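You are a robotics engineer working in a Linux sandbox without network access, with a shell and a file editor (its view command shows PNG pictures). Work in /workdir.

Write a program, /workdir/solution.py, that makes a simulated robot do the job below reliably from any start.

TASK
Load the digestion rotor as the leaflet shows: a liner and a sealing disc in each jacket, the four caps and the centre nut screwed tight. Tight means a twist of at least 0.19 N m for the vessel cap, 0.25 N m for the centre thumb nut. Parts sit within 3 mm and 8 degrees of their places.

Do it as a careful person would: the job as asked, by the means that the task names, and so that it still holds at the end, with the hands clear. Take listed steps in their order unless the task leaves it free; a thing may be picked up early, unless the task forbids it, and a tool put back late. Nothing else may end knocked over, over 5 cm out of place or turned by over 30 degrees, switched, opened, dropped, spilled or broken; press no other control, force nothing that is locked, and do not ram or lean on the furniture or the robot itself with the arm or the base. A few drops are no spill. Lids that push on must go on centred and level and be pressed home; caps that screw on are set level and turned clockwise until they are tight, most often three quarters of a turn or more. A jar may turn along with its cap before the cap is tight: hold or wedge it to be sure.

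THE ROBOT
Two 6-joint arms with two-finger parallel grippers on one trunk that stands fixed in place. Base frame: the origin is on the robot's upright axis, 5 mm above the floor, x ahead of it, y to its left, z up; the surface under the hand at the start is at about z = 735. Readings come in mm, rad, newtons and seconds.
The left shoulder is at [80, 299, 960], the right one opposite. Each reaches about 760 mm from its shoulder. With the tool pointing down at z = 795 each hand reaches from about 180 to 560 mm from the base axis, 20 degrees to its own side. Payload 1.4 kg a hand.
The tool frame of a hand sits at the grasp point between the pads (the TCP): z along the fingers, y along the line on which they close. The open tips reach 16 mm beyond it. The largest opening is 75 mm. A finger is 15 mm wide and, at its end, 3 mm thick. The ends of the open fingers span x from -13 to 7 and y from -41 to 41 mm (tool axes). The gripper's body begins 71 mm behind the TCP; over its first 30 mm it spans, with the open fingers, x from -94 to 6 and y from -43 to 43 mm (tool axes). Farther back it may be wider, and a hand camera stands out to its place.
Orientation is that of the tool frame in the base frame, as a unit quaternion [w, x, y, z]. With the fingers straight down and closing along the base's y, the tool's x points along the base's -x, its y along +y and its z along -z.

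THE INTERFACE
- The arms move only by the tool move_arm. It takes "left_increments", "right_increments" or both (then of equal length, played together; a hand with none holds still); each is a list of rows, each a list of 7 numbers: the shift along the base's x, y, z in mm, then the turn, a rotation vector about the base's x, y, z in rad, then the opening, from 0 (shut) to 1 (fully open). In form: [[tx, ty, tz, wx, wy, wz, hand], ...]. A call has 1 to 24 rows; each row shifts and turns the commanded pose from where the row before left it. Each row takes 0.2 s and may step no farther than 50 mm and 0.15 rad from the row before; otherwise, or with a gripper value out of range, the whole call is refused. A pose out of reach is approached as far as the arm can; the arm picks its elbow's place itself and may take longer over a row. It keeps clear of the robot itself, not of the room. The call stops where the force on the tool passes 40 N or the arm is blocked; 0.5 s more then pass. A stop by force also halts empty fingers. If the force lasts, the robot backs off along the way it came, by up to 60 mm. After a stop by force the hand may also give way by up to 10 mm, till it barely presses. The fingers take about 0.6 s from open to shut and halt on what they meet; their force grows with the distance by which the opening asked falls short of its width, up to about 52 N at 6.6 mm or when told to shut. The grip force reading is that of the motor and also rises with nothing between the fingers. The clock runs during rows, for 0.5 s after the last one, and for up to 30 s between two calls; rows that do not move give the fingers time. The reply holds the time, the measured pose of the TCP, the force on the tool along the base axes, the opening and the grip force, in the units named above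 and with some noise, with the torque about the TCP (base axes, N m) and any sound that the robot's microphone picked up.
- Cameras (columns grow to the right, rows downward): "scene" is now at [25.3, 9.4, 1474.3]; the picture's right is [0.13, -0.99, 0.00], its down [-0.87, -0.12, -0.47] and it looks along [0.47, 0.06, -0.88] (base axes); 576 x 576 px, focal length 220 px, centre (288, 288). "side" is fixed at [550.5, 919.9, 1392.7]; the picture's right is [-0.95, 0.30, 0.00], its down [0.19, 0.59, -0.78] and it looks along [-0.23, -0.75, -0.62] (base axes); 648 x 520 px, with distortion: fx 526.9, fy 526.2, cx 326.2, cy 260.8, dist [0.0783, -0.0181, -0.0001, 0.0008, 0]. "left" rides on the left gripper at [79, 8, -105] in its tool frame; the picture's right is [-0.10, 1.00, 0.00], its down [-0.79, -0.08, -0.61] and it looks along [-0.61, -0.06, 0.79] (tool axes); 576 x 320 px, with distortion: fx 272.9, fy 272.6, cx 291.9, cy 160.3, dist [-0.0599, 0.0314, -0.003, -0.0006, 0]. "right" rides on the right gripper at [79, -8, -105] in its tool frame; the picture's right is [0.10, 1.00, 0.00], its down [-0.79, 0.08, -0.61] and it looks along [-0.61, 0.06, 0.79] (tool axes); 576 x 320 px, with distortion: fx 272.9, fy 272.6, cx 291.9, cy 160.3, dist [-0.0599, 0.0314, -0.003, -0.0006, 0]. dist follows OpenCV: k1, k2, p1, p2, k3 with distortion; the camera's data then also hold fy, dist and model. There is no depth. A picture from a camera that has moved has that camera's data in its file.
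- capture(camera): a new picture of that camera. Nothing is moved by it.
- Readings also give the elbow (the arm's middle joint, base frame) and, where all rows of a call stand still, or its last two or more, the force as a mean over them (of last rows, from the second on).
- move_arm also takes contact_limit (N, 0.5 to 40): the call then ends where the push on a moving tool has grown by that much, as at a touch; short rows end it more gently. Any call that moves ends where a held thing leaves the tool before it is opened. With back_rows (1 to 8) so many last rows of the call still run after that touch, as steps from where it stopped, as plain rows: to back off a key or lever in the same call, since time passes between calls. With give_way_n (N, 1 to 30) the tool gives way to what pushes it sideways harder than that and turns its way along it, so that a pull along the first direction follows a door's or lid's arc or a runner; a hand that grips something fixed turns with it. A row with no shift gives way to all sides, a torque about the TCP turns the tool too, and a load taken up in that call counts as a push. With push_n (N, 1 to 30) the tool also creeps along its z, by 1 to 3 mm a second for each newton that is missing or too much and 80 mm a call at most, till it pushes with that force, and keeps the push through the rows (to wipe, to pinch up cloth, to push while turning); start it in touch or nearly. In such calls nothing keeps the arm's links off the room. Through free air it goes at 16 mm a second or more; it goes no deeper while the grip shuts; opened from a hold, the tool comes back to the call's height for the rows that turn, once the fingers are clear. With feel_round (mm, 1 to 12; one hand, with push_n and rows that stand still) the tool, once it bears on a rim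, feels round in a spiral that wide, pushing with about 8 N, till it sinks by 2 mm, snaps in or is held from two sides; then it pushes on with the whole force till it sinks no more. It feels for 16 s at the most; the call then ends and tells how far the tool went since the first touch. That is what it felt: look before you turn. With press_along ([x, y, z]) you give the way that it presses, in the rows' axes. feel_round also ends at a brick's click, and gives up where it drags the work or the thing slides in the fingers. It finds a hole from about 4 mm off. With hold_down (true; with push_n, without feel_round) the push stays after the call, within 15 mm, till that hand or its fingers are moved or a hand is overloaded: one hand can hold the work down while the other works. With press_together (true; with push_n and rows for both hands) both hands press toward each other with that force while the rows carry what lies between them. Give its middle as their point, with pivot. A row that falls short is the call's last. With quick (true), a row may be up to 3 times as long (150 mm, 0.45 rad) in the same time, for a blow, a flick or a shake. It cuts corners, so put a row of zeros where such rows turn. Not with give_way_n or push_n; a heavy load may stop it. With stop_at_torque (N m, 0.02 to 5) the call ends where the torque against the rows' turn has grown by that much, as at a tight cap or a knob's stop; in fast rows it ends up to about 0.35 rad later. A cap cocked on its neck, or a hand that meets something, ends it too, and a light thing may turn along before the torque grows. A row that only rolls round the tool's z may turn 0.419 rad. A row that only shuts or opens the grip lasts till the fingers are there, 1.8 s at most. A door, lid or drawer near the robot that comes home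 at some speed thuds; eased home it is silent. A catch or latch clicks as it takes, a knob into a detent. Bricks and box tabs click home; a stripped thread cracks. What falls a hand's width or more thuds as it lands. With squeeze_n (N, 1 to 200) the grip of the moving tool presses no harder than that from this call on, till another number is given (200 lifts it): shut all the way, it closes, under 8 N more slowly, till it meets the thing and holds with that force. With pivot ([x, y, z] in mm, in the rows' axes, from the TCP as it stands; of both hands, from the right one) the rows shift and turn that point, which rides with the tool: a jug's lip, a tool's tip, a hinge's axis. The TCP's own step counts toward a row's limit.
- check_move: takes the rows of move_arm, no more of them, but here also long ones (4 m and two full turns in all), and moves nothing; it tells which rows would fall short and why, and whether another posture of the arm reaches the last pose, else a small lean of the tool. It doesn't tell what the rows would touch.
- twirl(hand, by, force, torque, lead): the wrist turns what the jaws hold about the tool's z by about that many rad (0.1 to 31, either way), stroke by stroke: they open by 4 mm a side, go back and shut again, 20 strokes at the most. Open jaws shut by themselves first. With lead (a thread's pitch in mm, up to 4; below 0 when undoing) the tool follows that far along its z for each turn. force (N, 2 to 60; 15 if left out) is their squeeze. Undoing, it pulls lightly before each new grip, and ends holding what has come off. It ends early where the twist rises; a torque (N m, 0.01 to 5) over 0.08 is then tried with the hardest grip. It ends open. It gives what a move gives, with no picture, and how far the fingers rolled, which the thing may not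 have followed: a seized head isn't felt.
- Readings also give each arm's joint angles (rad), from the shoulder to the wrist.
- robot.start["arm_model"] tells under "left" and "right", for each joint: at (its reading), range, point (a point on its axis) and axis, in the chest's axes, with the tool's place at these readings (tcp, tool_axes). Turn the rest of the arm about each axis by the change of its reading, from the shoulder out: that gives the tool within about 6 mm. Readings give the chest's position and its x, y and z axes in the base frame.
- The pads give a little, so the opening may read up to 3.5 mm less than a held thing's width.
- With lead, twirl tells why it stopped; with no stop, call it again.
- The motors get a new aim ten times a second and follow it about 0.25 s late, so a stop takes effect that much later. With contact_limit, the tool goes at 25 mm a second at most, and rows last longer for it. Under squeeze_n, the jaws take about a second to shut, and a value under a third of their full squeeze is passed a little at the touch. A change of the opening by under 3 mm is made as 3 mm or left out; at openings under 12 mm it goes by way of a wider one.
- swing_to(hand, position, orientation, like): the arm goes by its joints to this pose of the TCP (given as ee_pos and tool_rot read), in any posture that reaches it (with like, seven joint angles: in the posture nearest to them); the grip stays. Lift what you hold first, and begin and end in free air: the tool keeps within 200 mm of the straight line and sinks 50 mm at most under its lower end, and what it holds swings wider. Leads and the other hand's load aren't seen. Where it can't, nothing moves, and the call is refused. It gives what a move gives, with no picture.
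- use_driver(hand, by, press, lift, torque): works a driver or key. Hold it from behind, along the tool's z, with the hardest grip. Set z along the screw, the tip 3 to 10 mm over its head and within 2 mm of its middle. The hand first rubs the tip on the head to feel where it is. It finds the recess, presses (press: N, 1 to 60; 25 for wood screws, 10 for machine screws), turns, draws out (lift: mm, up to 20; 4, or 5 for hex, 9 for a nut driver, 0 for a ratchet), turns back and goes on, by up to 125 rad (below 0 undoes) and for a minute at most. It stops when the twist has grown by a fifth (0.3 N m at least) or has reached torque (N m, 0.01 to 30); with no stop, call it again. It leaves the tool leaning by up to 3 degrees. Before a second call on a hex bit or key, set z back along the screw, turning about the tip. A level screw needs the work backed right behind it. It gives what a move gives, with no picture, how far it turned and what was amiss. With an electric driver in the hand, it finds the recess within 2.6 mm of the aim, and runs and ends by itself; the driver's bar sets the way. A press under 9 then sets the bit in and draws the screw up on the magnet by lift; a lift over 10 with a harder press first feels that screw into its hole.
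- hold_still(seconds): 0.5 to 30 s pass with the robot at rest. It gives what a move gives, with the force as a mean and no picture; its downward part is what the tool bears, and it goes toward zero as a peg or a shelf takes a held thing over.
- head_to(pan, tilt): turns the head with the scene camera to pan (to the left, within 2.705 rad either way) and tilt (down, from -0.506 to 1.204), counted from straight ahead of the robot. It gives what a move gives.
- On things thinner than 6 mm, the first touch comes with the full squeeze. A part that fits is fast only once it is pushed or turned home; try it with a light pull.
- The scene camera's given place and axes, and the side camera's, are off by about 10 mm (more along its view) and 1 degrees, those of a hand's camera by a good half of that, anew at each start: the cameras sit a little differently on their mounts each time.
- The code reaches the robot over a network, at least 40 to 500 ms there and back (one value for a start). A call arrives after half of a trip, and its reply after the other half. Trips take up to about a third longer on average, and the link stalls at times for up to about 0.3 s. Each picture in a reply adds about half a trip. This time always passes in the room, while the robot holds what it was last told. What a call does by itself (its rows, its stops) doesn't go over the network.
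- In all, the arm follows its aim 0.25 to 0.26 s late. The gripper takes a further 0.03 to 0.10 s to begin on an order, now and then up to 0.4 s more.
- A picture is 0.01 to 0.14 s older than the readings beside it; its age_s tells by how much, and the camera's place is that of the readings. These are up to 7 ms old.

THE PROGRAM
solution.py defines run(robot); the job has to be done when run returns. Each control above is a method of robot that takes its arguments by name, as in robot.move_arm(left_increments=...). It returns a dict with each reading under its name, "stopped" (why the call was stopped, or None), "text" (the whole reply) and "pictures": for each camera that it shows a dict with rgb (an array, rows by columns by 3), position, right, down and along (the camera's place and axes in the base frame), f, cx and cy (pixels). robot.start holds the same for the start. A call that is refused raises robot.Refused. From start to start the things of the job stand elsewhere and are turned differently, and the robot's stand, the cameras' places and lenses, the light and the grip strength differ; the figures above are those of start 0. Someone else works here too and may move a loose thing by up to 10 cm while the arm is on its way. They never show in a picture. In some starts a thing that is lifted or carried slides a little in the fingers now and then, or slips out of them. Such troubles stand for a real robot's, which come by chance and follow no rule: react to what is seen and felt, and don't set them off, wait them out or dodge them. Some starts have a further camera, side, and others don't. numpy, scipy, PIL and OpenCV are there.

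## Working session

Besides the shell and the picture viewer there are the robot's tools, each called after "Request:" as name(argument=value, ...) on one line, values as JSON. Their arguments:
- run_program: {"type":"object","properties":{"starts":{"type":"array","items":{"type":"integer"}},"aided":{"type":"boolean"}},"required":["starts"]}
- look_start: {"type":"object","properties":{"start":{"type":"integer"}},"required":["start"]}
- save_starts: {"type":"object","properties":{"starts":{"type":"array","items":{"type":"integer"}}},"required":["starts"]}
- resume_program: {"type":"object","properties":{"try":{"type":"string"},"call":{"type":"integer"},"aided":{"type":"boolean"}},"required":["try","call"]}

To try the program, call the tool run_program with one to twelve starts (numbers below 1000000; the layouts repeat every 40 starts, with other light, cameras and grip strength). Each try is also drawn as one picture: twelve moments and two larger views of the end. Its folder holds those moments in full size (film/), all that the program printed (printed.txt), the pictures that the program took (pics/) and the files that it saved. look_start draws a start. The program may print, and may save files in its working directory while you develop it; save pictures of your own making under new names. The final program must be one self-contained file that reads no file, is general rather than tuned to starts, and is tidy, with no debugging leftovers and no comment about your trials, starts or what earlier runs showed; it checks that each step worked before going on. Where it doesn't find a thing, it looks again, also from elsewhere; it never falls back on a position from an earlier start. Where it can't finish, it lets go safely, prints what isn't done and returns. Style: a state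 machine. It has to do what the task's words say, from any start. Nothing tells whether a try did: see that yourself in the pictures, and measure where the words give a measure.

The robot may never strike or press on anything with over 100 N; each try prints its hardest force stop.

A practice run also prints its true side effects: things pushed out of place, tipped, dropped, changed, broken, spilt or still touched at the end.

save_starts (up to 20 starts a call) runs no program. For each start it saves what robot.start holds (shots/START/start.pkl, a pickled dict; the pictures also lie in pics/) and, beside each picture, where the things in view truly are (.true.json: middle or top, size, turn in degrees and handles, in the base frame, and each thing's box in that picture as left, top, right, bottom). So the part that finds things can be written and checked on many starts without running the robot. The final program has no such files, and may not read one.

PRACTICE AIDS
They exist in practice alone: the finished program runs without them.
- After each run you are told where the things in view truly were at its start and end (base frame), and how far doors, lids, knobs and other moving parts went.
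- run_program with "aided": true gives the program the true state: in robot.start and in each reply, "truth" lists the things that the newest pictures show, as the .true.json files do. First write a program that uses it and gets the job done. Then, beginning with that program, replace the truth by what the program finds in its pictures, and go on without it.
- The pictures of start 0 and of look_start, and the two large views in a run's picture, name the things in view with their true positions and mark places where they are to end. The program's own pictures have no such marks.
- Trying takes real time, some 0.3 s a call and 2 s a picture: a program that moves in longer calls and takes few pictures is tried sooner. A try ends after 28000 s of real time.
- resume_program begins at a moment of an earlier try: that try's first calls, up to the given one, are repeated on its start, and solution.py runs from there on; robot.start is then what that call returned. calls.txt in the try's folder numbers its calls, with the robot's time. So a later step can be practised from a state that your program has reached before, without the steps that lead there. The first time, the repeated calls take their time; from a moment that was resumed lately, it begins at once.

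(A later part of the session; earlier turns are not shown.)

View /workdir/v/a.png

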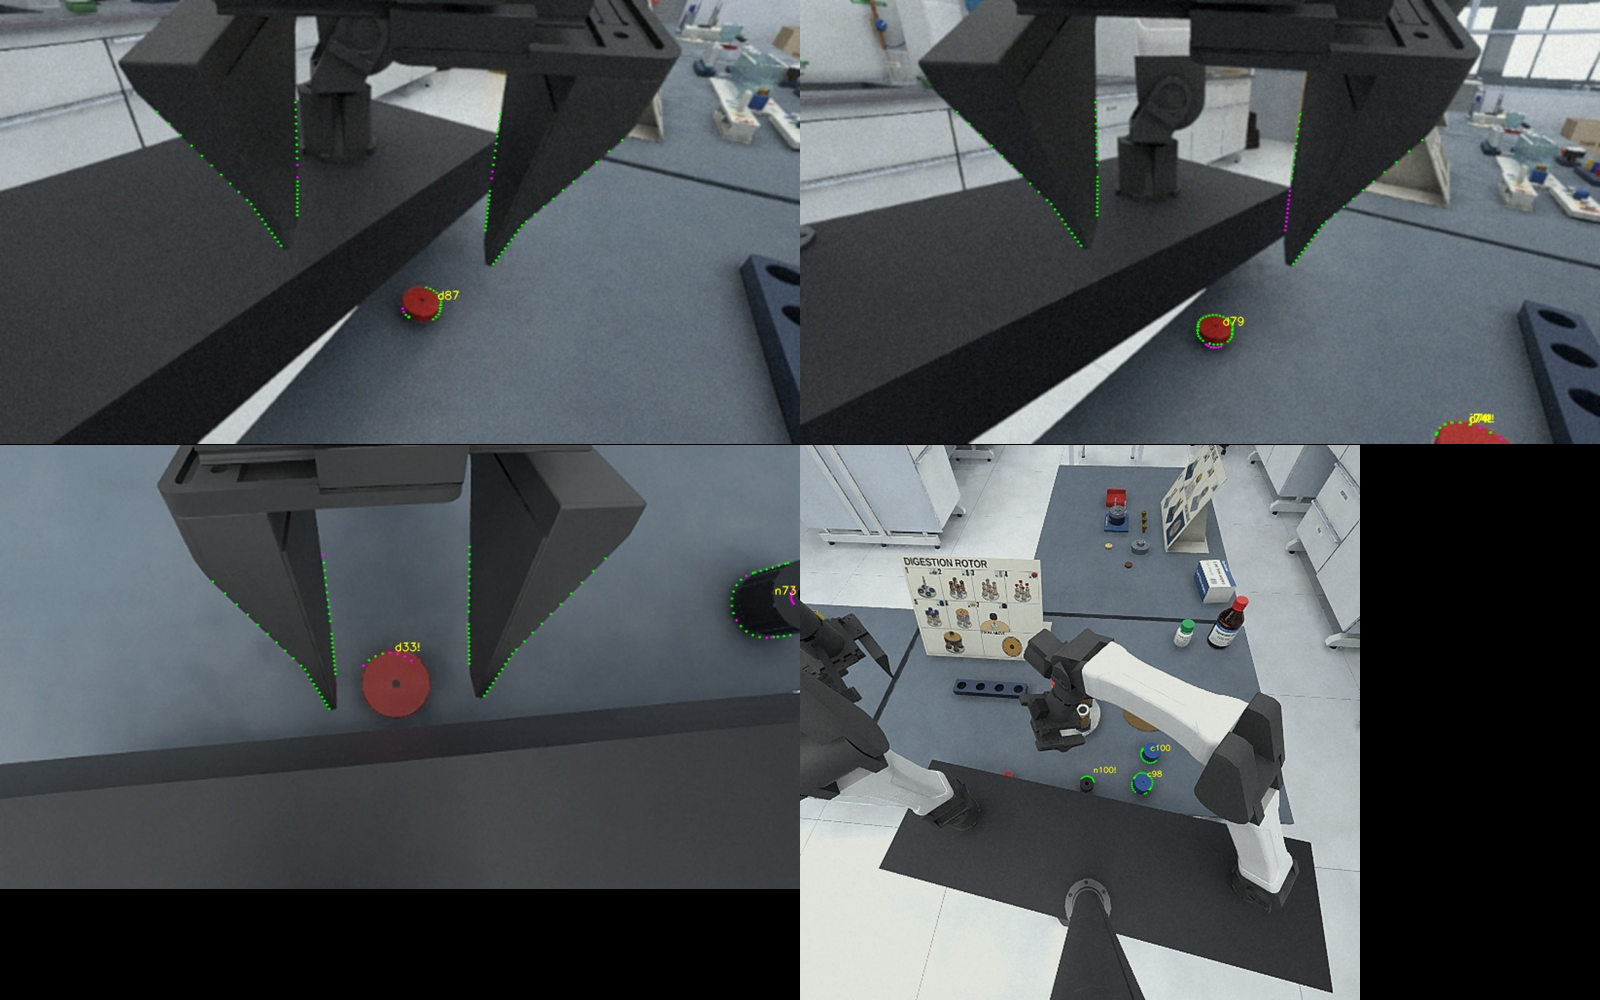

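```bash
cd /workdir && cat src/40_view.py
```

```text
# ---------------------------------------------------------------- pictures

def ramp(value, low, high):
    return np.clip((value - low) / (high - low), 0, 1)


def picture_pose(picture):
    axes = np.array([picture['right'], picture['down'], picture['along']]).T
    return np.array(picture['position'], float), Rotation.from_matrix(axes).as_matrix()


class View:
    """A picture with its lens, its camera's frame, and how well each pixel matches each colour."""

    def __init__(self, picture, camera, tools, bench_z):
        self.camera = camera
        self.raw = np.asarray(picture['rgb'])
        self.height, self.width = self.raw.shape[:2]
        self.focal = np.array([picture['f'], picture.get('fy', picture['f'])])
        self.middle = np.array([picture['cx'], picture['cy']]) - 0.5
        self.distortion = np.array(picture.get('dist', np.zeros(5)), float)
        self.eye, self.axes = camera.pose()
        self.tools = tools
        self.mask_robot()
        self.rgb = self.balanced(bench_z)
        self.likeness = self.classify(cv2.GaussianBlur(self.rgb, (0, 0), 0.6))

    def project(self, points):
        local = (points - self.eye) @ self.axes
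        depth = np.maximum(local[..., 2], 1e-3)
        x, y = np.clip(local[..., 0] / depth, -20, 20), np.clip(local[..., 1] / depth, -20, 20)
        k1, k2, p1, p2, k3 = self.distortion
        r2 = np.minimum(x * x + y * y, 2.0)
        gain = 1 + r2 * (k1 + r2 * (k2 + r2 * k3)) + 2 * p1 * y + 2 * p2 * x
        return np.stack([x * gain + p2 * r2, y * gain + p1 * r2], -1) * self.focal + self.middle

    def rays(self, pixels):
        level = (np.asarray(pixels, float).reshape(-1, 1, 2) - self.middle) / self.focal
        level = cv2.undistortPoints(level, EYE, self.distortion).reshape(-1, 2)
        return unit(np.c_[level, np.ones(len(level))] @ self.axes.T)

    @staticmethod
    def sample(image, pixels, beyond=0.0):
        flat = np.clip(pixels, -9, 9999).astype(np.float32).reshape(-1, 2)
        sheet = np.resize(flat, (len(flat) // 512 + 1, 512, 2))
        values = cv2.remap(image, sheet, None, cv2.INTER_LINEAR, borderValue=beyond)
        return values.reshape((-1,) + image.shape[2:])[:len(flat)].reshape(pixels.shape[:-1] + image.shape[2:])

    def mm_per_pixel(self, points):
        return norm(points - self.eye) / self.focal[0]

    def paint(self, mask, points, hull=True):
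        points = points[(points - self.eye) @ self.axes[:, 2] > 15]
        if len(points) > 2:
            pixels = self.project(points).round().astype(np.int32)
            cv2.fillPoly(mask, [cv2.convexHull(pixels) if hull else pixels], 1.0)

    def mask_robot(self):
        """Mark where the robot hides the bench (hidden) and where it hides a held part (covered)."""
        hidden, covered = np.zeros((2, self.height, self.width), np.float32)
        self.paint(hidden, box_points(*CHEST_PLATE, 40) + [10, 0, 0])
        dark = cv2.blur(self.raw[..., 1], (3, 3)) < 0.7 * np.median(np.r_[self.raw[hidden == 0, 1], 110])
        hidden = cv2.morphologyEx(hidden * dark, cv2.MORPH_OPEN, np.ones((17, 17)))
        for tool in self.tools:
            p, R = tool.pose()
            for sign in (1, -1):
                back, inside = [(face + [0, tool.gap / 2, 0]) * [1, sign, 1] @ R.T + p
                                for face in (FINGER_BACK, FINGER_INSIDE)]
                if tool is self.camera.parent:
                    self.paint(covered, back, False)
                    self.paint(hidden, inside, False)
                else:
                    self.paint(hidden, np.vstack([back, inside]))
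            if tool is self.camera.parent:
                self.paint(covered, box_points((-20, -45, -90), (7, 45, -58), 20) @ R.T + p)
                continue
            self.paint(hidden, GRIPPER_BODY @ R.T + p)
            joints = link_ends(tool.q) + ARM_BASE[tool.side]
            ball = 48 * unit(box_points((-1, -1, -1), (1, 1, 1), 1))
            for a, b in zip(joints, joints[1:]):
                self.paint(hidden, np.vstack([ball + a + (b - a) * share for share in np.linspace(0, 1, 5)]))
        self.covered = cv2.dilate(covered, np.ones((3, 3)))
        self.hidden = cv2.dilate(np.maximum(hidden, covered), np.ones((7, 7)))
        for mask in (self.covered, self.hidden):
            mask[:4], mask[-4:], mask[:, :4], mask[:, -4:] = 1, 1, 1, 1

    def balanced(self, bench_z):
        """The picture with its brightness and colour cast set by the bench top."""
        rgb, bench = self.raw.astype(np.float32), np.array([100, 112, 122], np.float32)
        pixels = grid(np.arange(6, self.width, 6), np.arange(6, self.height, 6))
        rays = self.rays(pixels)
        spots = self.eye + rays * ((bench_z - self.eye[2]) / np.minimum(rays[:, 2], -1e-3))[:, None]
        colours = self.sample(rgb, pixels) + 1
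        blueness = np.log(colours[:, 2] / colours[:, 0])
        plain = (abs(spots[:, 0] - 480) < 320) & (abs(spots[:, 1]) < 750) & (abs(blueness - 0.2) < 0.17) & \
                (colours[:, 1] > 45) & (colours[:, 1] < 185) & (self.sample(self.hidden, pixels) < 0.5)
        if plain.sum() < 40:
            return rgb
        level = np.percentile(colours[plain, 1], 40)
        tint = np.median(colours[plain] / colours[plain, 1:2], 0)
        return rgb * (np.clip(bench / bench[1] / tint, 0.88, 1.14) * np.clip(108 / level, 0.6, 1.8)).astype(np.float32)

    @staticmethod
    def classify(rgb):
        red, green, blue = np.log(rgb + 6).transpose(2, 0, 1)
        warmth, redness, light = red - blue, red - green, rgb[..., 1]
        grey = ramp(warmth, -0.17, -0.09) * ramp(warmth, 0.30, 0.18)
        reddish = ramp(redness - 0.62 * warmth, -0.03, 0.08)
        likeness = {WHITE: grey * ramp(light, 70, 115),
                    OCHRE: ramp(warmth, 0.22, 0.45) * ramp(redness, 0.03, 0.12) * (1 - reddish),
                    RED: ramp(redness, 0.15, 0.4) * reddish,
                    BLUE: ramp(warmth, -0.40, -0.62),
                    NAVY: ramp(warmth, -0.28, -0.45),
                    BLACK: ramp(light, 98, 74) * ramp(abs(warmth) - 0.1 * ramp(light, 60, 35), 0.22, 0.12)}
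        likeness.update({STEEL: grey, RED_RIMMED: likeness[RED].copy()})
        likeness = {colour: np.ascontiguousarray(image, np.float32) for colour, image in likeness.items()}
        for blob in cv2.findContours((likeness[RED] > 0.5).astype(np.uint8), cv2.RETR_EXTERNAL, cv2.CHAIN_APPROX_SIMPLE)[0]:
            cv2.fillConvexPoly(likeness[RED_RIMMED], cv2.convexHull(blob), 1.0)
        return likeness

    def mask_of(self, things, margin):
        """The pixels that the robot or these things account for."""
        mask = self.hidden.copy()
        for thing in things:
            p, R = thing.pose()
            for solid in thing.kind.solids:
                ends = (solid.bottom - margin / 2, solid.top + margin / 2)
                self.paint(mask, np.vstack([circle(solid.radius + margin, z, 16) + solid.at for z in ends]) @ R.T + p)
        return mask

    def shows(self, colour, points, mask):
        """Mean likeness over the last axis of the points, and the share of them that is not masked."""
        pixels = self.project(points)
        clear = 1 - self.sample(mask, pixels, 1.0)
        return (self.sample(self.likeness[colour], pixels) * clear).sum(-1) / (clear.sum(-1) + 0.5), clear.mean(-1)

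    def match(self, kind, feet, axes, mask):
        """How much it looks as if a part had its foot and its axis so, for many such poses."""
        body = kind.body
        sight = feet + axes * (body.bottom + body.top) / 2 - self.eye
        across = unit(np.cross(axes, sight))
        away = np.cross(across, axes) * -np.sign((sight * axes).sum(-1, keepdims=True) + 1e-9)
        levels = np.linspace(body.bottom + 1, body.top - 1, 4)
        inner = np.vstack([circle(0.75 * body.radius, z, 8) for z in levels])
        arc = circle(1, 0, 8)[1:4]
        rim = np.vstack([np.tile([(1, 0, 0), (-1, 0, 0)], (4, 1)), arc, -arc])
        rim_levels = np.r_[np.repeat(levels, 2), [body.top + 3] * 3, [body.bottom - 3] * 3]
        frames = np.stack([across, away, axes + 0 * across], 1)
        radius = body.radius + np.maximum(4, 2 * norm(sight) / self.focal[0])
        outer = rim * radius[:, None, None] + rim_levels[:, None] * up(1)
        filled, visible = self.shows(body.colour, feet[:, None] + inner @ frames, mask)
        spilt, _ = self.shows(body.colour, feet[:, None] + outer @ frames, mask)
        return (filled - 0.8 * spilt) * ramp(visible, 0.15, 0.6)


class Outline:
    """Points on the visible edges of a frame, and where a view shows these edges."""

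    def __init__(self, view, frame, points, tangents, colours, darker):
        self.view, self.frame, self.points, self.tangents = view, frame, points, tangents
        self.colours, self.darker = colours, darker
        self.found, self.normals, self.trust = np.zeros((len(points), 2)), None, np.zeros(len(points))

    @staticmethod
    def trace(view, frame, points, tangents):
        p, R = frame.pose()
        placed = points @ R.T + p
        pixels = view.project(placed)
        along = unit(view.project(placed + 0.2 * tangents @ R.T) - pixels)
        return placed, pixels, np.c_[along[:, 1], -along[:, 0]]

    @classmethod
    def of_thing(cls, view, thing, scene):
        """The outline of a thing together with all that sits on it."""
        pieces = []
        for member in (other for other in scene if other.rides_on(thing)):
            (p, R), (at, axes) = member.pose(), member.pose_in(thing)
            for solid in member.kind.solids:
                corners, points, tangents = solid.outline((view.eye - p) @ R)
                pieces.append((corners @ axes.T + at, points @ axes.T + at, tangents @ axes.T))
        corners, points, tangents = (np.vstack(column) for column in zip(*pieces))
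        placed, pixels, normals = cls.trace(view, thing, corners, tangents)
        mask = view.covered if thing.parent is view.camera.parent else view.hidden
        index = np.flatnonzero(view.sample(mask, pixels, 1.0) < 0.5)
        if not len(index):
            return cls(view, thing, points[index], tangents[index], np.zeros((0, 2), int), np.zeros(0))
        probes = pixels[index, None] + np.array([-2, -0.3, 0.3, 2])[:, None] * normals[index, None]
        depth, colour, face = (column.reshape(-1, 4) for column in cast(scene, view.eye, view.rays(probes)))
        nearer, slack = norm(placed[index] - view.eye)[:, None] - depth[:, 1:3], 2 + 2 * view.mm_per_pixel(placed[index])
        bore, alike = face == BORE, colour[:, :-1] == colour[:, 1:]
        darker = (bore[:, 2:].all(1) * 1.0 - bore[:, :2].all(1)) * (bore[:, 1] != bore[:, 2]) * alike[:, 1]
        clean = ((alike == [True, False, True]).all(1) | (darker != 0)) & (nearer.max(1) < 9 + slack) & (nearer.min(1) < slack)
        return cls(view, thing, points[index[clean]], tangents[index[clean]], colour[clean, 1:3], darker[clean])

    @classmethod
    def of_fingers(cls, view, tool):
        points, tangents, outward = [], [], []
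        for sign in (1, -1):
            for a, b, side in FINGER_OUTLINES:
                line = (np.linspace(a, b, 10) + [0, tool.gap / 2, 0]) * [1, sign, 1]
                points.append(line)
                tangents.append(np.tile(unit(line[1] - line[0]), (10, 1)))
                outward.append(np.tile([0, sign * side, 0], (10, 1)))
        points, tangents = np.vstack(points), np.vstack(tangents)
        _, pixels, normals = cls.trace(view, tool, points, tangents)
        beside = cls.trace(view, tool, points + np.vstack(outward), tangents)[1]
        leaving = ((beside - pixels) * normals).sum(1) > 0
        colours = np.where(leaving[:, None], [BLACK, OTHER], [OTHER, BLACK])
        return cls(view, tool, points, tangents, colours, np.where(leaving, -1.0, 1.0))

    def quality(self, step, before, after):
        """How well a step in colour between two pixels suits each edge; the edges run along the first axis."""
        like = np.zeros((2, 2) + before.shape[:-1])
        for side in (0, 1):
            for colour in set(self.colours[:, side]) - {OTHER}:
                rows = self.colours[:, side] == colour
                like[side][:, rows] = self.view.sample(self.view.likeness[colour], np.array([before[rows], after[rows]]))
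        first, second = self.colours[:, :1], self.colours[:, 1:]
        fits_before = np.where(first == OTHER, 1 - 0.75 * like[1, 0], 0.15 + 0.85 * like[0, 0])
        fits_after = np.where(second == OTHER, 1 - 0.75 * like[0, 1], 0.15 + 0.85 * like[1, 1])
        fits = np.where(first == second, 0.6 * np.maximum(fits_before, fits_after), fits_before * fits_after)
        return ramp(norm(step), 0.35, 1.6) * fits * (self.darker[:, None] * step.sum(-1) <= 0)

    def scan(self, shifts, blur):
        """How well the outline suits the view, give or take so many pixels, after each of these shifts."""
        view = self.view
        placed, _, normals = self.trace(view, self.frame, self.points, self.tangents)
        pixels = view.project(placed[:, None] + shifts)
        before, after = pixels - blur * normals[:, None], pixels + blur * normals[:, None]
        step = np.sqrt(view.sample(view.rgb, after) + 10) - np.sqrt(view.sample(view.rgb, before) + 10)
        return self.quality(step, before, after).mean(0)

    def search(self, reach):
        """Look across each edge, this many pixels either way, for the step between its two colours."""
        view = self.view
        _, pixels, normals = self.trace(view, self.frame, self.points, self.tangents)
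        offsets = np.arange(-reach - 2.5, reach + 2.51, 0.5)
        lines = pixels[:, None] + offsets[:, None] * normals[:, None]
        along = np.c_[-normals[:, 1], normals[:, 0]][:, None]
        profile = np.sqrt(sum(view.sample(view.rgb, lines + k * along) for k in (-1, 0, 1)) / 3 + 10)
        step = profile[:, 6:-2] - profile[:, 2:-6]
        strength = norm(step)
        quality = self.quality(step, lines[:, :-8], lines[:, 8:])[:, 1:-1]
        quality *= (strength[:, 1:-1] >= strength[:, 2:]) & (strength[:, 1:-1] > strength[:, :-2])
        offsets = offsets[5:-5]
        best = (quality * np.sqrt(np.minimum(strength[:, 1:-1], 4)) * np.exp(-0.5 * (offsets / reach) ** 2)).argmax(1)
        rows = np.arange(len(best))
        a, b, c = (strength[rows, best + k] for k in range(3))
        shift = offsets[best] + np.clip(0.25 * (a - c) / np.minimum(a - 2 * b + c, -1e-6), -0.25, 0.25)
        self.found, self.normals = pixels + shift[:, None] * normals, normals
        self.trust = ramp(quality[rows, best], 0.05, 0.5)

    def misses(self):
        p, R = self.frame.pose()
        return ((self.found - self.view.project(self.points @ R.T + p)) * self.normals).sum(1)

    def slopes(self):
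        """How far each edge moves in the picture with a shift or turn of the frame against the camera."""
        p, R = self.frame.pose()
        placed = self.points @ R.T + p
        moved = self.view.project(placed[:, None] + 0.01 * EYE) - self.view.project(placed)[:, None]
        by_shift = (moved * self.normals[:, None]).sum(-1) / 0.01
        return np.c_[by_shift, np.cross(placed, by_shift)]

    def support(self):
        """The share of the outline that the view bears out; points that crowd together in the view count as one."""
        p, R = self.frame.pose()
        sights = self.points @ R.T + p - self.view.eye
        seen = unit(sights) * norm(sights).mean()
        weights = 1 / ramp(cdist(seen, seen), 4.4, 0).sum(1)
        return float(np.average(np.minimum(1, 2.5 * self.trust) * ramp(abs(self.misses()), 1.8, 0.9), weights=weights))

    def correct(self, prior, change, tolerance):
        """One round of the iterated Kalman update. Returns the change from the prior and the new covariance."""
        belief, view = self.frame.belief, self.view
        misses, slopes = self.misses(), self.slopes()
        weights = self.trust / (1 + (misses / tolerance) ** 2) ** 2
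        weights = weights / (0.45 ** 2 * (1 + weights.sum() / 15))
        relative = self.frame.motions() - view.camera.motions()
        information, spread = slopes.T * weights @ slopes, belief.cov @ relative.T
        gain = spread @ np.linalg.inv(np.eye(6) + information @ relative @ spread)
        change = gain @ (slopes.T @ (weights * misses) + information @ relative @ change)
        belief.set_means(prior, change)
        view.eye, view.axes = view.camera.pose()
        learnt = gain @ information @ spread.T
        return change, belief.cov - (learnt + learnt.T) / 2
```

```bash
cd /workdir && cat src/50_world.py
```

```text
# ---------------------------------------------------------------- finding and tracking things

def read_angles(side, reply):
    """Joint readings, sharpened with the finer reading of the TCP's place."""
    joints, sign = reply[side + '_joint angles'], 1 if side == 'left' else -1
    q = np.array([-sign * joints[0], joints[1], joints[3], joints[4], sign * (joints[5] - PI / 2), sign * joints[6]])
    shifts = jacobian(q)[:3]
    error = reply[side + '_ee_pos'] - ARM_BASE[side] - forward(q)[0]
    return q + shifts.T @ np.linalg.solve(shifts @ shifts.T + EYE * 170.0 ** 2, error)


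def workspace(step):
    """Points of the bench, in its frame, on which a part may stand."""
    spots = grid(np.arange(110, 860, step), np.arange(-860, 900, step), [0])
    return spots[np.hypot(spots[:, 0] - ARM_BASE['left'][0], abs(spots[:, 1]) - ARM_BASE['left'][1]) < 810]


def window(middle, reach, step):
    steps = np.arange(-(reach // step), reach // step + 1) * step
    return middle + grid(steps, steps, [0])


def extent(kind, cosine):
    """How far a part reaches from its middle in a direction that has this cosine with its axis."""
    sine = math.sqrt(max(0.0, 1 - cosine ** 2))
    return max((z - kind.height / 2) * cosine + solid.radius * sine for solid in kind.solids for z in (solid.bottom, solid.top))


def leaning_pose(kind, angle, direction, height=0.0):
    """Foot and axes of a part that leans so with its lowest point at the height, from the spot under its middle."""
    R = rz(direction) @ ry(angle)
    return up(height + extent(kind, -R[2, 2])) - R[:, 2] * kind.height / 2, R


def resting_pose(kind, R):
    """The pose that a part settles in when it is let go with these axes."""
    angle = min((0, kind.lying, PI), key=lambda angle: abs(angle - lean(R)))
    return leaning_pose(kind, angle, bearing(R[:, 2 if angle == kind.lying else 0]))


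def end_for_end(kind, p, R):
    return p + R[:, 2] * kind.height, R @ rx(PI)


def trial_poses(kind, stance):
    """The poses to try for a part that stands upright, has fallen over, or is propped up by something else."""
    directions = np.arange(24) * PI / 12
    if stance == STANDING:
        choices = []
    elif kind is SHIELD:
        choices = [(0, 0, 120), *grid(np.arange(1, 4) * 0.35, directions[::2], (5, 120))]
    elif stance == FALLEN:
        choices = [(PI, 0, 0), (PI, PI / 6, 0), *grid([kind.lying], directions, [0])]
    else:
        choices = grid(np.arange(1, 8) * PI / 8, directions[::2], [4])
    return [leaning_pose(kind, *choice) for choice in [(0, 0, 10 * (stance == PROPPED)), *choices]]


STANDING, FALLEN, PROPPED = range(3)
Fit = namedtuple('Fit', 'support count means cov')


class World:
    """Where everything is, as far as the pictures have shown."""
    SOCKET_RIMS = np.vstack([np.vstack([circle(20.6, 32, 6), circle(23.8, 32, 6) @ rz(PI / 6)]) + socket
                             for socket in SOCKETS])

    def __init__(self, start):
        self.belief = belief = Belief()
        self.bench = Frame(belief, None, up(738), EYE, [0, 0, 10, 0, 0, 0])
        self.head = Frame(belief, None, np.zeros(3), EYE, np.zeros(6))
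        self.tools = {side: Tool(belief, side, read_angles(side, start)) for side in SIDES}
        self.cameras = {'scene': Frame(belief, self.head, np.zeros(3), EYE, [10, 10, 16, .02, .02, .02])}
        for side, tool in self.tools.items():
            (p, R), (eye, axes) = forward(tool.q), picture_pose(start['pictures'][side])
            self.cameras[side] = Frame(belief, tool, (eye - ARM_BASE[side] - p) @ R, R.T @ axes, [7, 6, 8, .012, .012, .012])
        self.rotor = Thing(belief, ROTOR)
        self.parts = []
        self.mounts_known = set()
        self.clutter = None
        self.bench_edges = None
        self.spots = workspace(2.7)     # where a part may be
        self.falls = {}                 # for the name of a kind, where a part of it may last have fallen
        self.dismissed = []             # kinds and places of finds that a closer look did not bear out

    def located(self):
        return [thing for thing in [self.rotor] + self.parts if thing.parent]

    def loose(self, kind):
        return [part for part in self.parts if part.parent is self.bench and part.kind is kind]

    def missing(self):
        """The kinds of which not all parts are located."""
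        return [kind for kind in (SHIELD, JACKET, CAP, DISC, LINER, NUT)
                if sum(part.kind is kind for part in self.located()) < kind.count]

    def spare(self, kind):
        """A part of this kind that is not located."""
        for part in self.parts:
            if part.kind is kind and not part.parent:
                return part
        self.parts.append(Thing(self.belief, kind))
        return self.parts[-1]

    def view(self, name, picture):
        if name == 'scene':
            self.head.p, self.head.R = picture_pose(picture)
        return View(picture, self.cameras[name], list(self.tools.values()), self.bench.p[2])

    def observe(self, name, picture):
        """Confirm and sharpen the places of the things in a picture, and forget those that are gone."""
        view, rotor, tool = self.view(name, picture), self.rotor, self.tools.get(name)
        if tool and tool.gap > 30 and all(part.parent is not tool for part in self.parts):
            self.fit_fingers(view)
        if rotor.parent is None or self.in_view(view, rotor) and self.confirm(view, rotor) is False:
            self.find_rotor(view)
        if tool and rotor.seen_in is view and not rotor.flats_known and all(part.parent is not rotor for part in self.parts):
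            self.find_socket_flats(view)
        for part in sorted(self.parts, key=lambda part: norm(part.centre() - view.eye)):
            if part.parent in (self.bench, rotor, view.camera.parent) and self.in_view(view, part):
                there = self.confirm(view, part)
                if part.parent is self.bench and (there is False and self.gone(view, part) or self.absurd(part)):
                    part.parent = part.seen_in = None
        return view

    def find_bench(self, view):
        """Find the bench top's four edges. Where the robot hides it, it may go on a little."""
        xs, ys, middle = np.arange(60, 1100, 4), np.arange(-960, 961, 4), self.rotor.p if self.rotor.parent else [520, 0, 0]
        cells = grid(xs, ys, [0]).reshape(len(xs), len(ys), 3)
        pixels = view.project(cells + self.bench.p)
        colours = view.sample(cv2.GaussianBlur(view.rgb, (0, 0), 1.2), pixels) + 6
        light, blueness = np.log(colours[..., 1]), np.log(colours[..., 2] / colours[..., 0])
        visible = ndimage.binary_erosion(view.sample(view.hidden, pixels, 1.0) < 0.5, iterations=4)
        plain = (abs(light - 4.75) < 0.35) & (abs(blueness - 0.2) < 0.1) & (ndimage.morphological_gradient(light, 5) < 0.13)
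        plain = ndimage.binary_opening(plain, iterations=3)[visible]

        def plain_shares(angle):
            """The share of plain bench top in each strip, for strips across and along a direction."""
            strips = np.clip(np.rint((cells[visible] - middle) @ rz(angle) / 4).astype(int) + 250, 0, 500).T
            bands = abs(strips[1] - 250) < 110, abs(strips[0] - 265) < 60
            return np.array([(np.bincount(strip[band], plain[band], 501) + 2) / (np.bincount(strip[band], None, 501) + 4)
                             for strip, band in zip(strips, bands)])

        angle = max(np.arange(-25, 26) * PI / 180, key=lambda angle: np.square(np.diff(plain_shares(angle))).sum())
        bare = plain_shares(angle) < [[0.2], [0.07]]
        bare[0, 210:291], bare[1, 125:376], bare[:, [0, -1]] = False, False, True
        self.bench_edges = middle, rz(angle), -4 * bare[:, 250::-1].argmax(1) - 6, 4 * bare[:, 250:].argmax(1) + 6
        hidden = view.sample(view.hidden, view.project(self.spots + self.bench.p), 1.0) > 0.5
        self.spots = self.spots[self.from_edge(self.spots) > np.where(hidden, -100, -10)]

    def from_edge(self, points):
        middle, axes, low, high = self.bench_edges
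        local = ((points - middle) @ axes)[:, :2]
        return np.minimum(local - low, high - local).min(1)

    def plainly_shown(self, view, points):
        """Whether the view would show a part at each of these points."""
        pixels = view.project(points[:, None] + circle(15, 0, 6))
        return (view.sample(view.mask_of(self.located(), 1), pixels, 1.0) < 0.5).all(1) & self.near_enough(view, points)

    def near_enough(self, view, points):
        return (view.mm_per_pixel(points) < 1.7) | (view.camera.parent is self.head)

    def in_view(self, view, thing):
        offset = thing.centre() - view.eye
        return (view.camera.parent is self.head or norm(offset) < 480) and offset @ view.axes[:, 2] > 0.45 * norm(offset)

    def showing(self, view, part):
        """How much of a part's colour the view shows at its place, and how much of that place is visible."""
        body, (p, R) = part.kind.body, part.pose()
        points = np.vstack([circle(0.7 * body.radius, z, 8) for z in np.linspace(body.bottom, body.top, 5)]) @ R.T + p
        nearer = [thing for thing in self.located()
                  if thing is not part and norm(thing.centre() - view.eye) < norm(part.centre() - view.eye)]
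        return view.shows(body.colour, points, view.mask_of(nearer, 2))

    def gone(self, view, part):
        filled, visible = self.showing(view, part)
        return visible > 0.5 and filled < 0.2

    def dismissals(self, kind, place):
        return sum(other is kind and apart(spot, place) < 25 for other, spot in self.dismissed)

    def absurd(self, part):
        """Whether a part would be sunk into the bench or into another of its kind."""
        others = [other.centre() for other in self.located() if other is not part and other.kind is part.kind]
        return part.centre()[2] < self.bench.p[2] or any(norm(other - part.centre()) < part.kind.radius for other in others)

    def doubt(self, view, thing):
        """Uncertainty in mm of a thing's place across the line of sight."""
        relative, centre = thing.motions() - view.camera.motions(), thing.centre()
        shift = relative[:3] + np.cross(relative[3:].T, centre).T
        across = np.cross(shift.T, unit(centre - view.eye)).T
        return math.sqrt(np.trace(across @ self.belief.cov @ across.T))

    def ends_match(self, view, disc):
        """From 1 if the view shows red where it should in the middle of a sealing disc, to 0 if the disc is turned over."""
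        p, R = disc.pose()
        points = np.vstack([circle(5, z, 6) for z in (0, DISC.height)]) @ R.T + p
        pixels, red = view.project(points), cast(self.located(), view.eye, unit(points - view.eye))[1] == RED
        clear = 1 - view.sample(view.covered if disc.parent is view.camera.parent else view.hidden, pixels, 1.0)
        return float(ramp(np.mean(abs(view.sample(view.likeness[RED], pixels) - red) * clear), 0.6, 0.25))

    def fit(self, view, frame, shift=None, reaches=(6, 4, 2.5, 2)):
        """Fit a thing or the fingers to a view, beginning with a shift. Leaves the belief as it was."""
        belief = self.belief
        prior, change, cov, outline = belief.means(), np.zeros(len(belief.cov)), belief.cov, None
        if shift is not None:
            middle, (p, R) = up((frame.kind.body.bottom + frame.kind.body.top) / 2), frame.pose()
            mark = Outline(view, frame, np.array([middle, middle]), None, None, None)
            mark.found, mark.normals, mark.trust = view.project(p + R @ middle + shift), np.eye(2), np.ones(2)
            for _ in range(2):
                change, _ = mark.correct(prior, change, math.inf)
        for count, reach in enumerate(reaches):
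            if count % 2 == 0:
                outline = Outline.of_fingers(view, frame) if isinstance(frame, Tool) else \
                    Outline.of_thing(view, frame, self.located())
            if len(outline.points) < 16:
                break
            outline.search(reach)
            for tolerance in (reach, 0.55 * reach):
                change, cov = outline.correct(prior, change, tolerance)
        support = outline.support() if len(outline.points) >= 16 else 0.0
        support *= self.ends_match(view, frame) if isinstance(frame, Thing) and frame.kind is DISC else 1
        fitted = Fit(support, len(outline.points), belief.means(), cov)
        self.adopt(view, prior, belief.cov)
        return fitted

    def adopt(self, view, means, cov):
        self.belief.cov = cov
        self.belief.set_means(means, np.zeros(len(cov)))
        view.eye, view.axes = view.camera.pose()

    def accept(self, view, thing, fitted):
        self.adopt(view, fitted.means, fitted.cov)
        thing.support, thing.seen_in = fitted.support, view
        close = view.camera.parent is not self.head and fitted.count > 30
        if thing.upright():
            thing.certain |= fitted.support > (0.68 if close else 0.9)
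        else:
            likely = thing.kind.name in self.falls or self.showing(view, thing)[1] > 0.9
            thing.certain |= close and likely and fitted.support > 0.74

    def fit_fingers(self, view):
        """Learn how the camera sits on its hand from where it shows the fingers."""
        camera, tool = view.camera, view.camera.parent
        if tool.side not in self.mounts_known:
            outline = Outline.of_fingers(view, tool)
            placed, _, normals = Outline.trace(view, tool, outline.points, outline.tangents)
            dark = ramp(view.rgb.max(2), 105, 65)
            for step, margin in ((2.5, 7), (0.7, 3)):
                shifts = step * grid(*[np.arange(-8, 9)] * 3)
                pixels = view.project(placed - (shifts @ tool.pose()[1].T)[:, None])
                inward = margin * normals * outline.darker[:, None]
                scores = (view.sample(dark, pixels + inward) - view.sample(dark, pixels - inward)).mean(1)
                camera.p = camera.p + shifts[np.argmax(scores - (norm(shifts) / 200) ** 2)]
                view.eye, view.axes = camera.pose()
        fitted = self.fit(view, tool, reaches=(3, 2) if tool.side in self.mounts_known else (8, 6, 4, 3, 2))
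        if fitted.support > 0.6:
            self.adopt(view, fitted.means, fitted.cov)
            self.mounts_known.add(tool.side)
        view.mask_robot()

    def rotor_scores(self, view, spots, yaws):
        """How much it looks as if the rotor, with what it carries, stood on each spot at each yaw."""
        spots = (spots + self.bench.p)[:, None]
        plate, visible = view.shows(WHITE, spots + circle(82, 16, 24), view.hidden)
        plate = plate - view.shows(WHITE, spots + circle(100, 10, 24), view.hidden)[0]
        marks = [(NAVY, self.SOCKET_RIMS)]
        for kind in (JACKET, CAP):
            cores = [part.p + circle(10, z, 4) for part in self.parts if part.parent is self.rotor and part.kind is kind
                     for z in (0.4 * kind.height, 0.8 * kind.height)]
            marks += [(kind.body.colour, np.vstack(cores))] if cores else []
        scores = [plate + np.mean([view.shows(colour, spots + points @ rz(yaw).T, view.hidden)[0]
                                   for colour, points in marks], 0) for yaw in yaws]
        return np.array(scores).T / 2 * ramp(visible, 0.1, 0.4)[:, None]

    def best_rotor_pose(self, view, spots, yaws):
        scores = self.rotor_scores(view, spots, yaws)
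        spot, yaw = np.unravel_index(scores.argmax(), scores.shape)
        return scores.max(), spots[spot], yaws[yaw]

    def rough_shift(self, view, thing, outline):
        """Where a thing seems to be if its place is too unsure for its edges to be found at once."""
        doubt, scale = self.doubt(view, thing), view.mm_per_pixel(thing.centre())
        if thing.parent is not self.bench or doubt < 1.5 * scale:
            return None
        step = max(1.5 * scale, doubt / 7)
        shifts = window(np.zeros(3), min(3.5 * doubt + 4, 80), step)
        if thing is self.rotor and doubt > 5:
            scores = self.rotor_scores(view, thing.p + shifts, [bearing(thing.R[:, 0])])[:, 0]
        else:
            scores = outline.scan(shifts, step / scale)
        return shifts[np.argmax(scores - 0.01 * (norm(shifts) / doubt) ** 2)]

    def confirm(self, view, thing):
        """Look for a thing at or near its place. True if it is there, False if not, None if the place is hidden."""
        outline = Outline.of_thing(view, thing, self.located())
        if len(outline.points) < 20:
            return None
        if thing.parent is view.camera.parent:
            drift, pivot = np.array([.5, .06, .5, .003, .012, .003]), GRIP_POINT
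        else:
            drift, pivot = np.array([.3, .3, 0, 0, 0, .004]) * (thing.parent is self.bench), None
        cov, fits = self.belief.cov, []
        for scale in (1, 20):
            self.belief.cov = cov.copy()
            thing.loosen(scale * drift, pivot)
            fits.append(self.fit(view, thing, self.rough_shift(view, thing, outline),
                                 (6, 4, 2.5, 2) if scale == 1 else (12, 9, 6, 4, 2.5, 2)))
            if fits[0].support > 0.75 or not drift.any():
                break
        self.belief.cov = cov
        best = fits[-1] if fits[-1].support > max(0.6, fits[0].support + 0.12) else fits[0]
        if best.support > 0.5:
            self.accept(view, thing, best)
        return best.support > 0.5

    def try_poses(self, view, thing, parent, poses, sigma, needed, pivot=None):
        """Fit a thing from several poses, the likeliest first, and keep the best if it has the needed support."""
        belief = self.belief
        former, means, cov = thing.parent, belief.means(), belief.cov

        def fit_from(p, R):
            belief.cov = cov.copy()
            thing.put(parent, p, R, sigma, pivot)
            return self.fit(view, thing, reaches=(9, 6, 4, 3, 2.5, 2)[2 * (view.camera.parent is self.head):])

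        def merit(fitted):
            return fitted.support * min(1, fitted.count / 22)

        fits = [fit_from(*pose) for pose in poses]
        best = fits[np.argmax([merit(fitted) - 0.008 * rank for rank, fitted in enumerate(fits)])]
        p, R = best.means[belief.members.index(thing)]
        if parent is self.bench and lean(R) > 0.7 and merit(best) > 0.4:
            slid = [(p + slide * thing.kind.height * R[:, 2], R) for slide in (-0.07, 0.07)]
            best = max([best] + [fit_from(*pose) for pose in slid + [end_for_end(thing.kind, *pose) for pose in slid]], key=merit)
        if merit(best) < needed:
            thing.parent = former
            self.adopt(view, means, cov)
            return False
        self.accept(view, thing, best)
        return True

    def find_rotor(self, view):
        rotor = self.rotor
        yaw = bearing(rotor.R[:, 0]) if rotor.parent else 0.0
        spots = window(rotor.p, 150, 7) if rotor.parent else workspace(8)
        spots = spots[np.argsort(-self.rotor_scores(view, spots, [yaw])[:, 0])[:40]]
        _, spot, yaw = self.best_rotor_pose(view, spots, yaw + np.arange(-18, 18) * PI / 36)
        score, spot, yaw = self.best_rotor_pose(view, window(spot, 8, 2), yaw + np.arange(-3, 4) * PI / 120)
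        if rotor.parent:
            turned = wrap(yaw - bearing(rotor.R[:, 0]), PI / 2)
            nearest = bearing(rotor.R[:, 0]) + turned
            trials = [([nearest], 0.58), ([nearest - PI / 2 * np.sign(turned)], 0.75)]
        else:
            trials = [([yaw, yaw + PI / 2], 0.5)]
        for yaws, needed in trials if score > 0.25 else []:
            if self.try_poses(view, rotor, self.bench, [(spot, rz(yaw)) for yaw in yaws], [30, 30, 0, 0, 0, .2], needed):
                break

    def find_socket_flats(self, view):
        """The sockets' places repeat with each quarter turn of the rotor, their flats do not."""
        rotor, scores = self.rotor, []
        for _ in range(2):
            rotor.R = rotor.R @ rz(PI / 2)
            outline = Outline.of_thing(view, rotor, self.located())
            rims = (outline.colours == NAVY).any(1)
            outline.search(3)
            scores.append(np.sum((outline.trust * np.exp(-0.5 * (outline.misses() / 0.7) ** 2))[rims]) / (rims.sum() + 30))
        if scores[0] > scores[1]:
            rotor.R = rotor.R @ rz(PI / 2)
        rotor.flats_known = abs(scores[0] - scores[1]) > 0.12

    def find_missing(self, view):
        for stance in (STANDING, FALLEN, PROPPED) if view else ():
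            for kind in self.missing():
                wanted = stance != (FALLEN if kind is SHIELD else STANDING if kind.name in self.falls else PROPPED)
                while wanted and kind in self.missing() and self.find_part(view, kind, stance):
                    pass

    def find_part(self, view, kind, stance):
        """Search the view for one more part of a kind."""
        body, from_head, propped = kind.body, view.camera.parent is self.head, stance == PROPPED
        alike = {BLUE: (BLUE, NAVY), RED_RIMMED: (RED,)}.get(body.colour, (body.colour,))
        mask = view.mask_of([other for other in self.located()
                             if not propped or any(solid.colour in alike for solid in other.kind.solids)], 1)
        level = (body.bottom + body.top) / 2 if stance == STANDING else min(17, kind.height / 2)
        middles = self.spots + self.bench.p + up(level)
        near = self.near_enough(view, middles)
        spots = self.spots[near][view.shows(body.colour, middles[near, None] + circle(0.8 * body.radius, 0, 5), mask)[0] > 0.3]
        taken = [(other.centre(), other.kind.radius + kind.radius - 8) for other in self.located()
                 if other.parent is self.bench and not propped]
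        taken += [(place, 20) for _, place in self.dismissed if self.dismissals(kind, place) >= (1 if from_head else 3)]
        for place, radius in taken:
            spots = spots[norm(spots[:, :2] - place[:2]) > radius]
        spots, poses = spots[::len(spots) // 6000 + 1], trial_poses(kind, stance)
        sights = spots + self.bench.p + up(level) - view.eye
        slants = propped * sights / sights[:, 2:] * [1, 1, 0]
        feet = [spots + foot + slants * (foot[2] + R[2, 2] * kind.height / 2 - level) for foot, R in poses]
        scores = np.array([view.match(kind, self.bench.p + places, R[:, 2], mask) for places, (_, R) in zip(feet, poses)]).T
        sigma = [20, 20, 20, .3, .3, .3] if propped else [20, 20, .2, .003, .003, .3]
        remote = norm((spots - self.falls.get(kind.name, spots))[:, :2]) / 800
        for _ in range(8):
            if not scores.size or scores.max() < 0.25:
                break
            likeliest = np.argmax(np.where(scores.max(1) < 0.25, -math.inf, scores.max(1) - remote))
            here = np.flatnonzero(norm(spots - spots[likeliest]) < kind.radius + 15)
            local = scores[here]
            ranked = [k for k in np.argsort(-local.max(0))[:5 + 5 * propped] if k > 1 and local[:, k].max() > local.max() - 0.15]
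            ranked = [0, 1][:len(poses)] + ranked
            guesses = [(feet[k][here[local[:, k].argmax()]], poses[k][1]) for k in ranked]
            part = self.spare(kind)
            part.flats_known = part.certain = False
            needed = 0.68 + 0.08 * propped + 0.3 * max(0.0, 0.6 - local.max())
            if self.try_poses(view, part, self.bench, guesses, sigma, needed) and not self.absurd(part):
                part.certain &= stance == STANDING
                return True
            scores[here], part.parent = 0, None
        return False

    def find_ends(self, view, part):
        """Turn a loose part end for end if a close view bears out more of its outline so. True if it is turned."""
        belief, pose, fits = self.belief, part.mean(), []
        cov, lying = belief.cov, part.lying()
        for (p, R), step in itertools.product((pose, end_for_end(part.kind, *pose)), (-1, 0, 1)):
            part.p, part.R = (p + 0.06 * step * part.kind.height * R[:, 2], R) if lying else (p, R @ rz(step * PI / 9))
            belief.cov = cov.copy()
            part.loosen([3, 3, 0, 0, 0, .05], part.centre() - self.bench.p)
            fits.append(self.fit(view, part))
        (part.p, part.R), belief.cov = pose, cov
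        par = 0.75 if lying else 0.35
        best = np.argmax([fitted.count * (fitted.support - par) - 2 * (rank > 2) for rank, fitted in enumerate(fits)])
        if best > 2:
            self.accept(view, part, fits[best])
        return best > 2

    def find_held(self, view, part):
        """Find a part in the fingers, where it may have slid or swung. False if it is not seen where it should be."""
        if part.seen_in is view or len(Outline.of_thing(view, part, self.located()).points) < 22:
            return True
        down = -part.parent.pose()[1][2]
        poses = [(GRIP_POINT + ry(angle) @ (part.p - GRIP_POINT) + slide * down, ry(angle) @ part.R)
                 for angle in sorted(np.arange(-4, 5) * 0.2, key=abs) for slide in (0, 8)]
        return self.try_poses(view, part, part.parent, poses, [6, .4, 6, .02, .15, .02], 0.6, GRIP_POINT)

    def find_seated(self, view, part, base, foot, R):
        """Find a part in its seat or caught above it."""
        heights = np.arange(0, part.kind.entry - part.kind.seat + 8, 5)
        return self.try_poses(view, part, base, [(foot + up(height), R) for height in heights], [.7, .7, 4, .06, .06, .05], 0.55)

    def find_flats(self, view, jacket):
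        """Find how a jacket's six-sided foot is turned about its axis, if the view shows its lower edge."""
        R, scores, angles = jacket.R, [], np.arange(30) * PI / 90
        for angle in angles:
            jacket.R = R @ rz(angle)
            outline = Outline.of_thing(view, jacket, self.located())
            if np.sum(outline.points[:, 2] < 1) < 8:
                break
            outline.search(2)
            scores.append(np.mean((outline.trust * np.exp(-0.5 * (outline.misses() / 0.7) ** 2))[outline.points[:, 2] < 19]))
        jacket.R = R
        if len(scores) == len(angles) and max(scores) > 0.3:
            jacket.R = R @ rz(angles[np.argmax(ndimage.gaussian_filter1d(scores, 1.5, mode='wrap'))])
            jacket.flats_known = True
```

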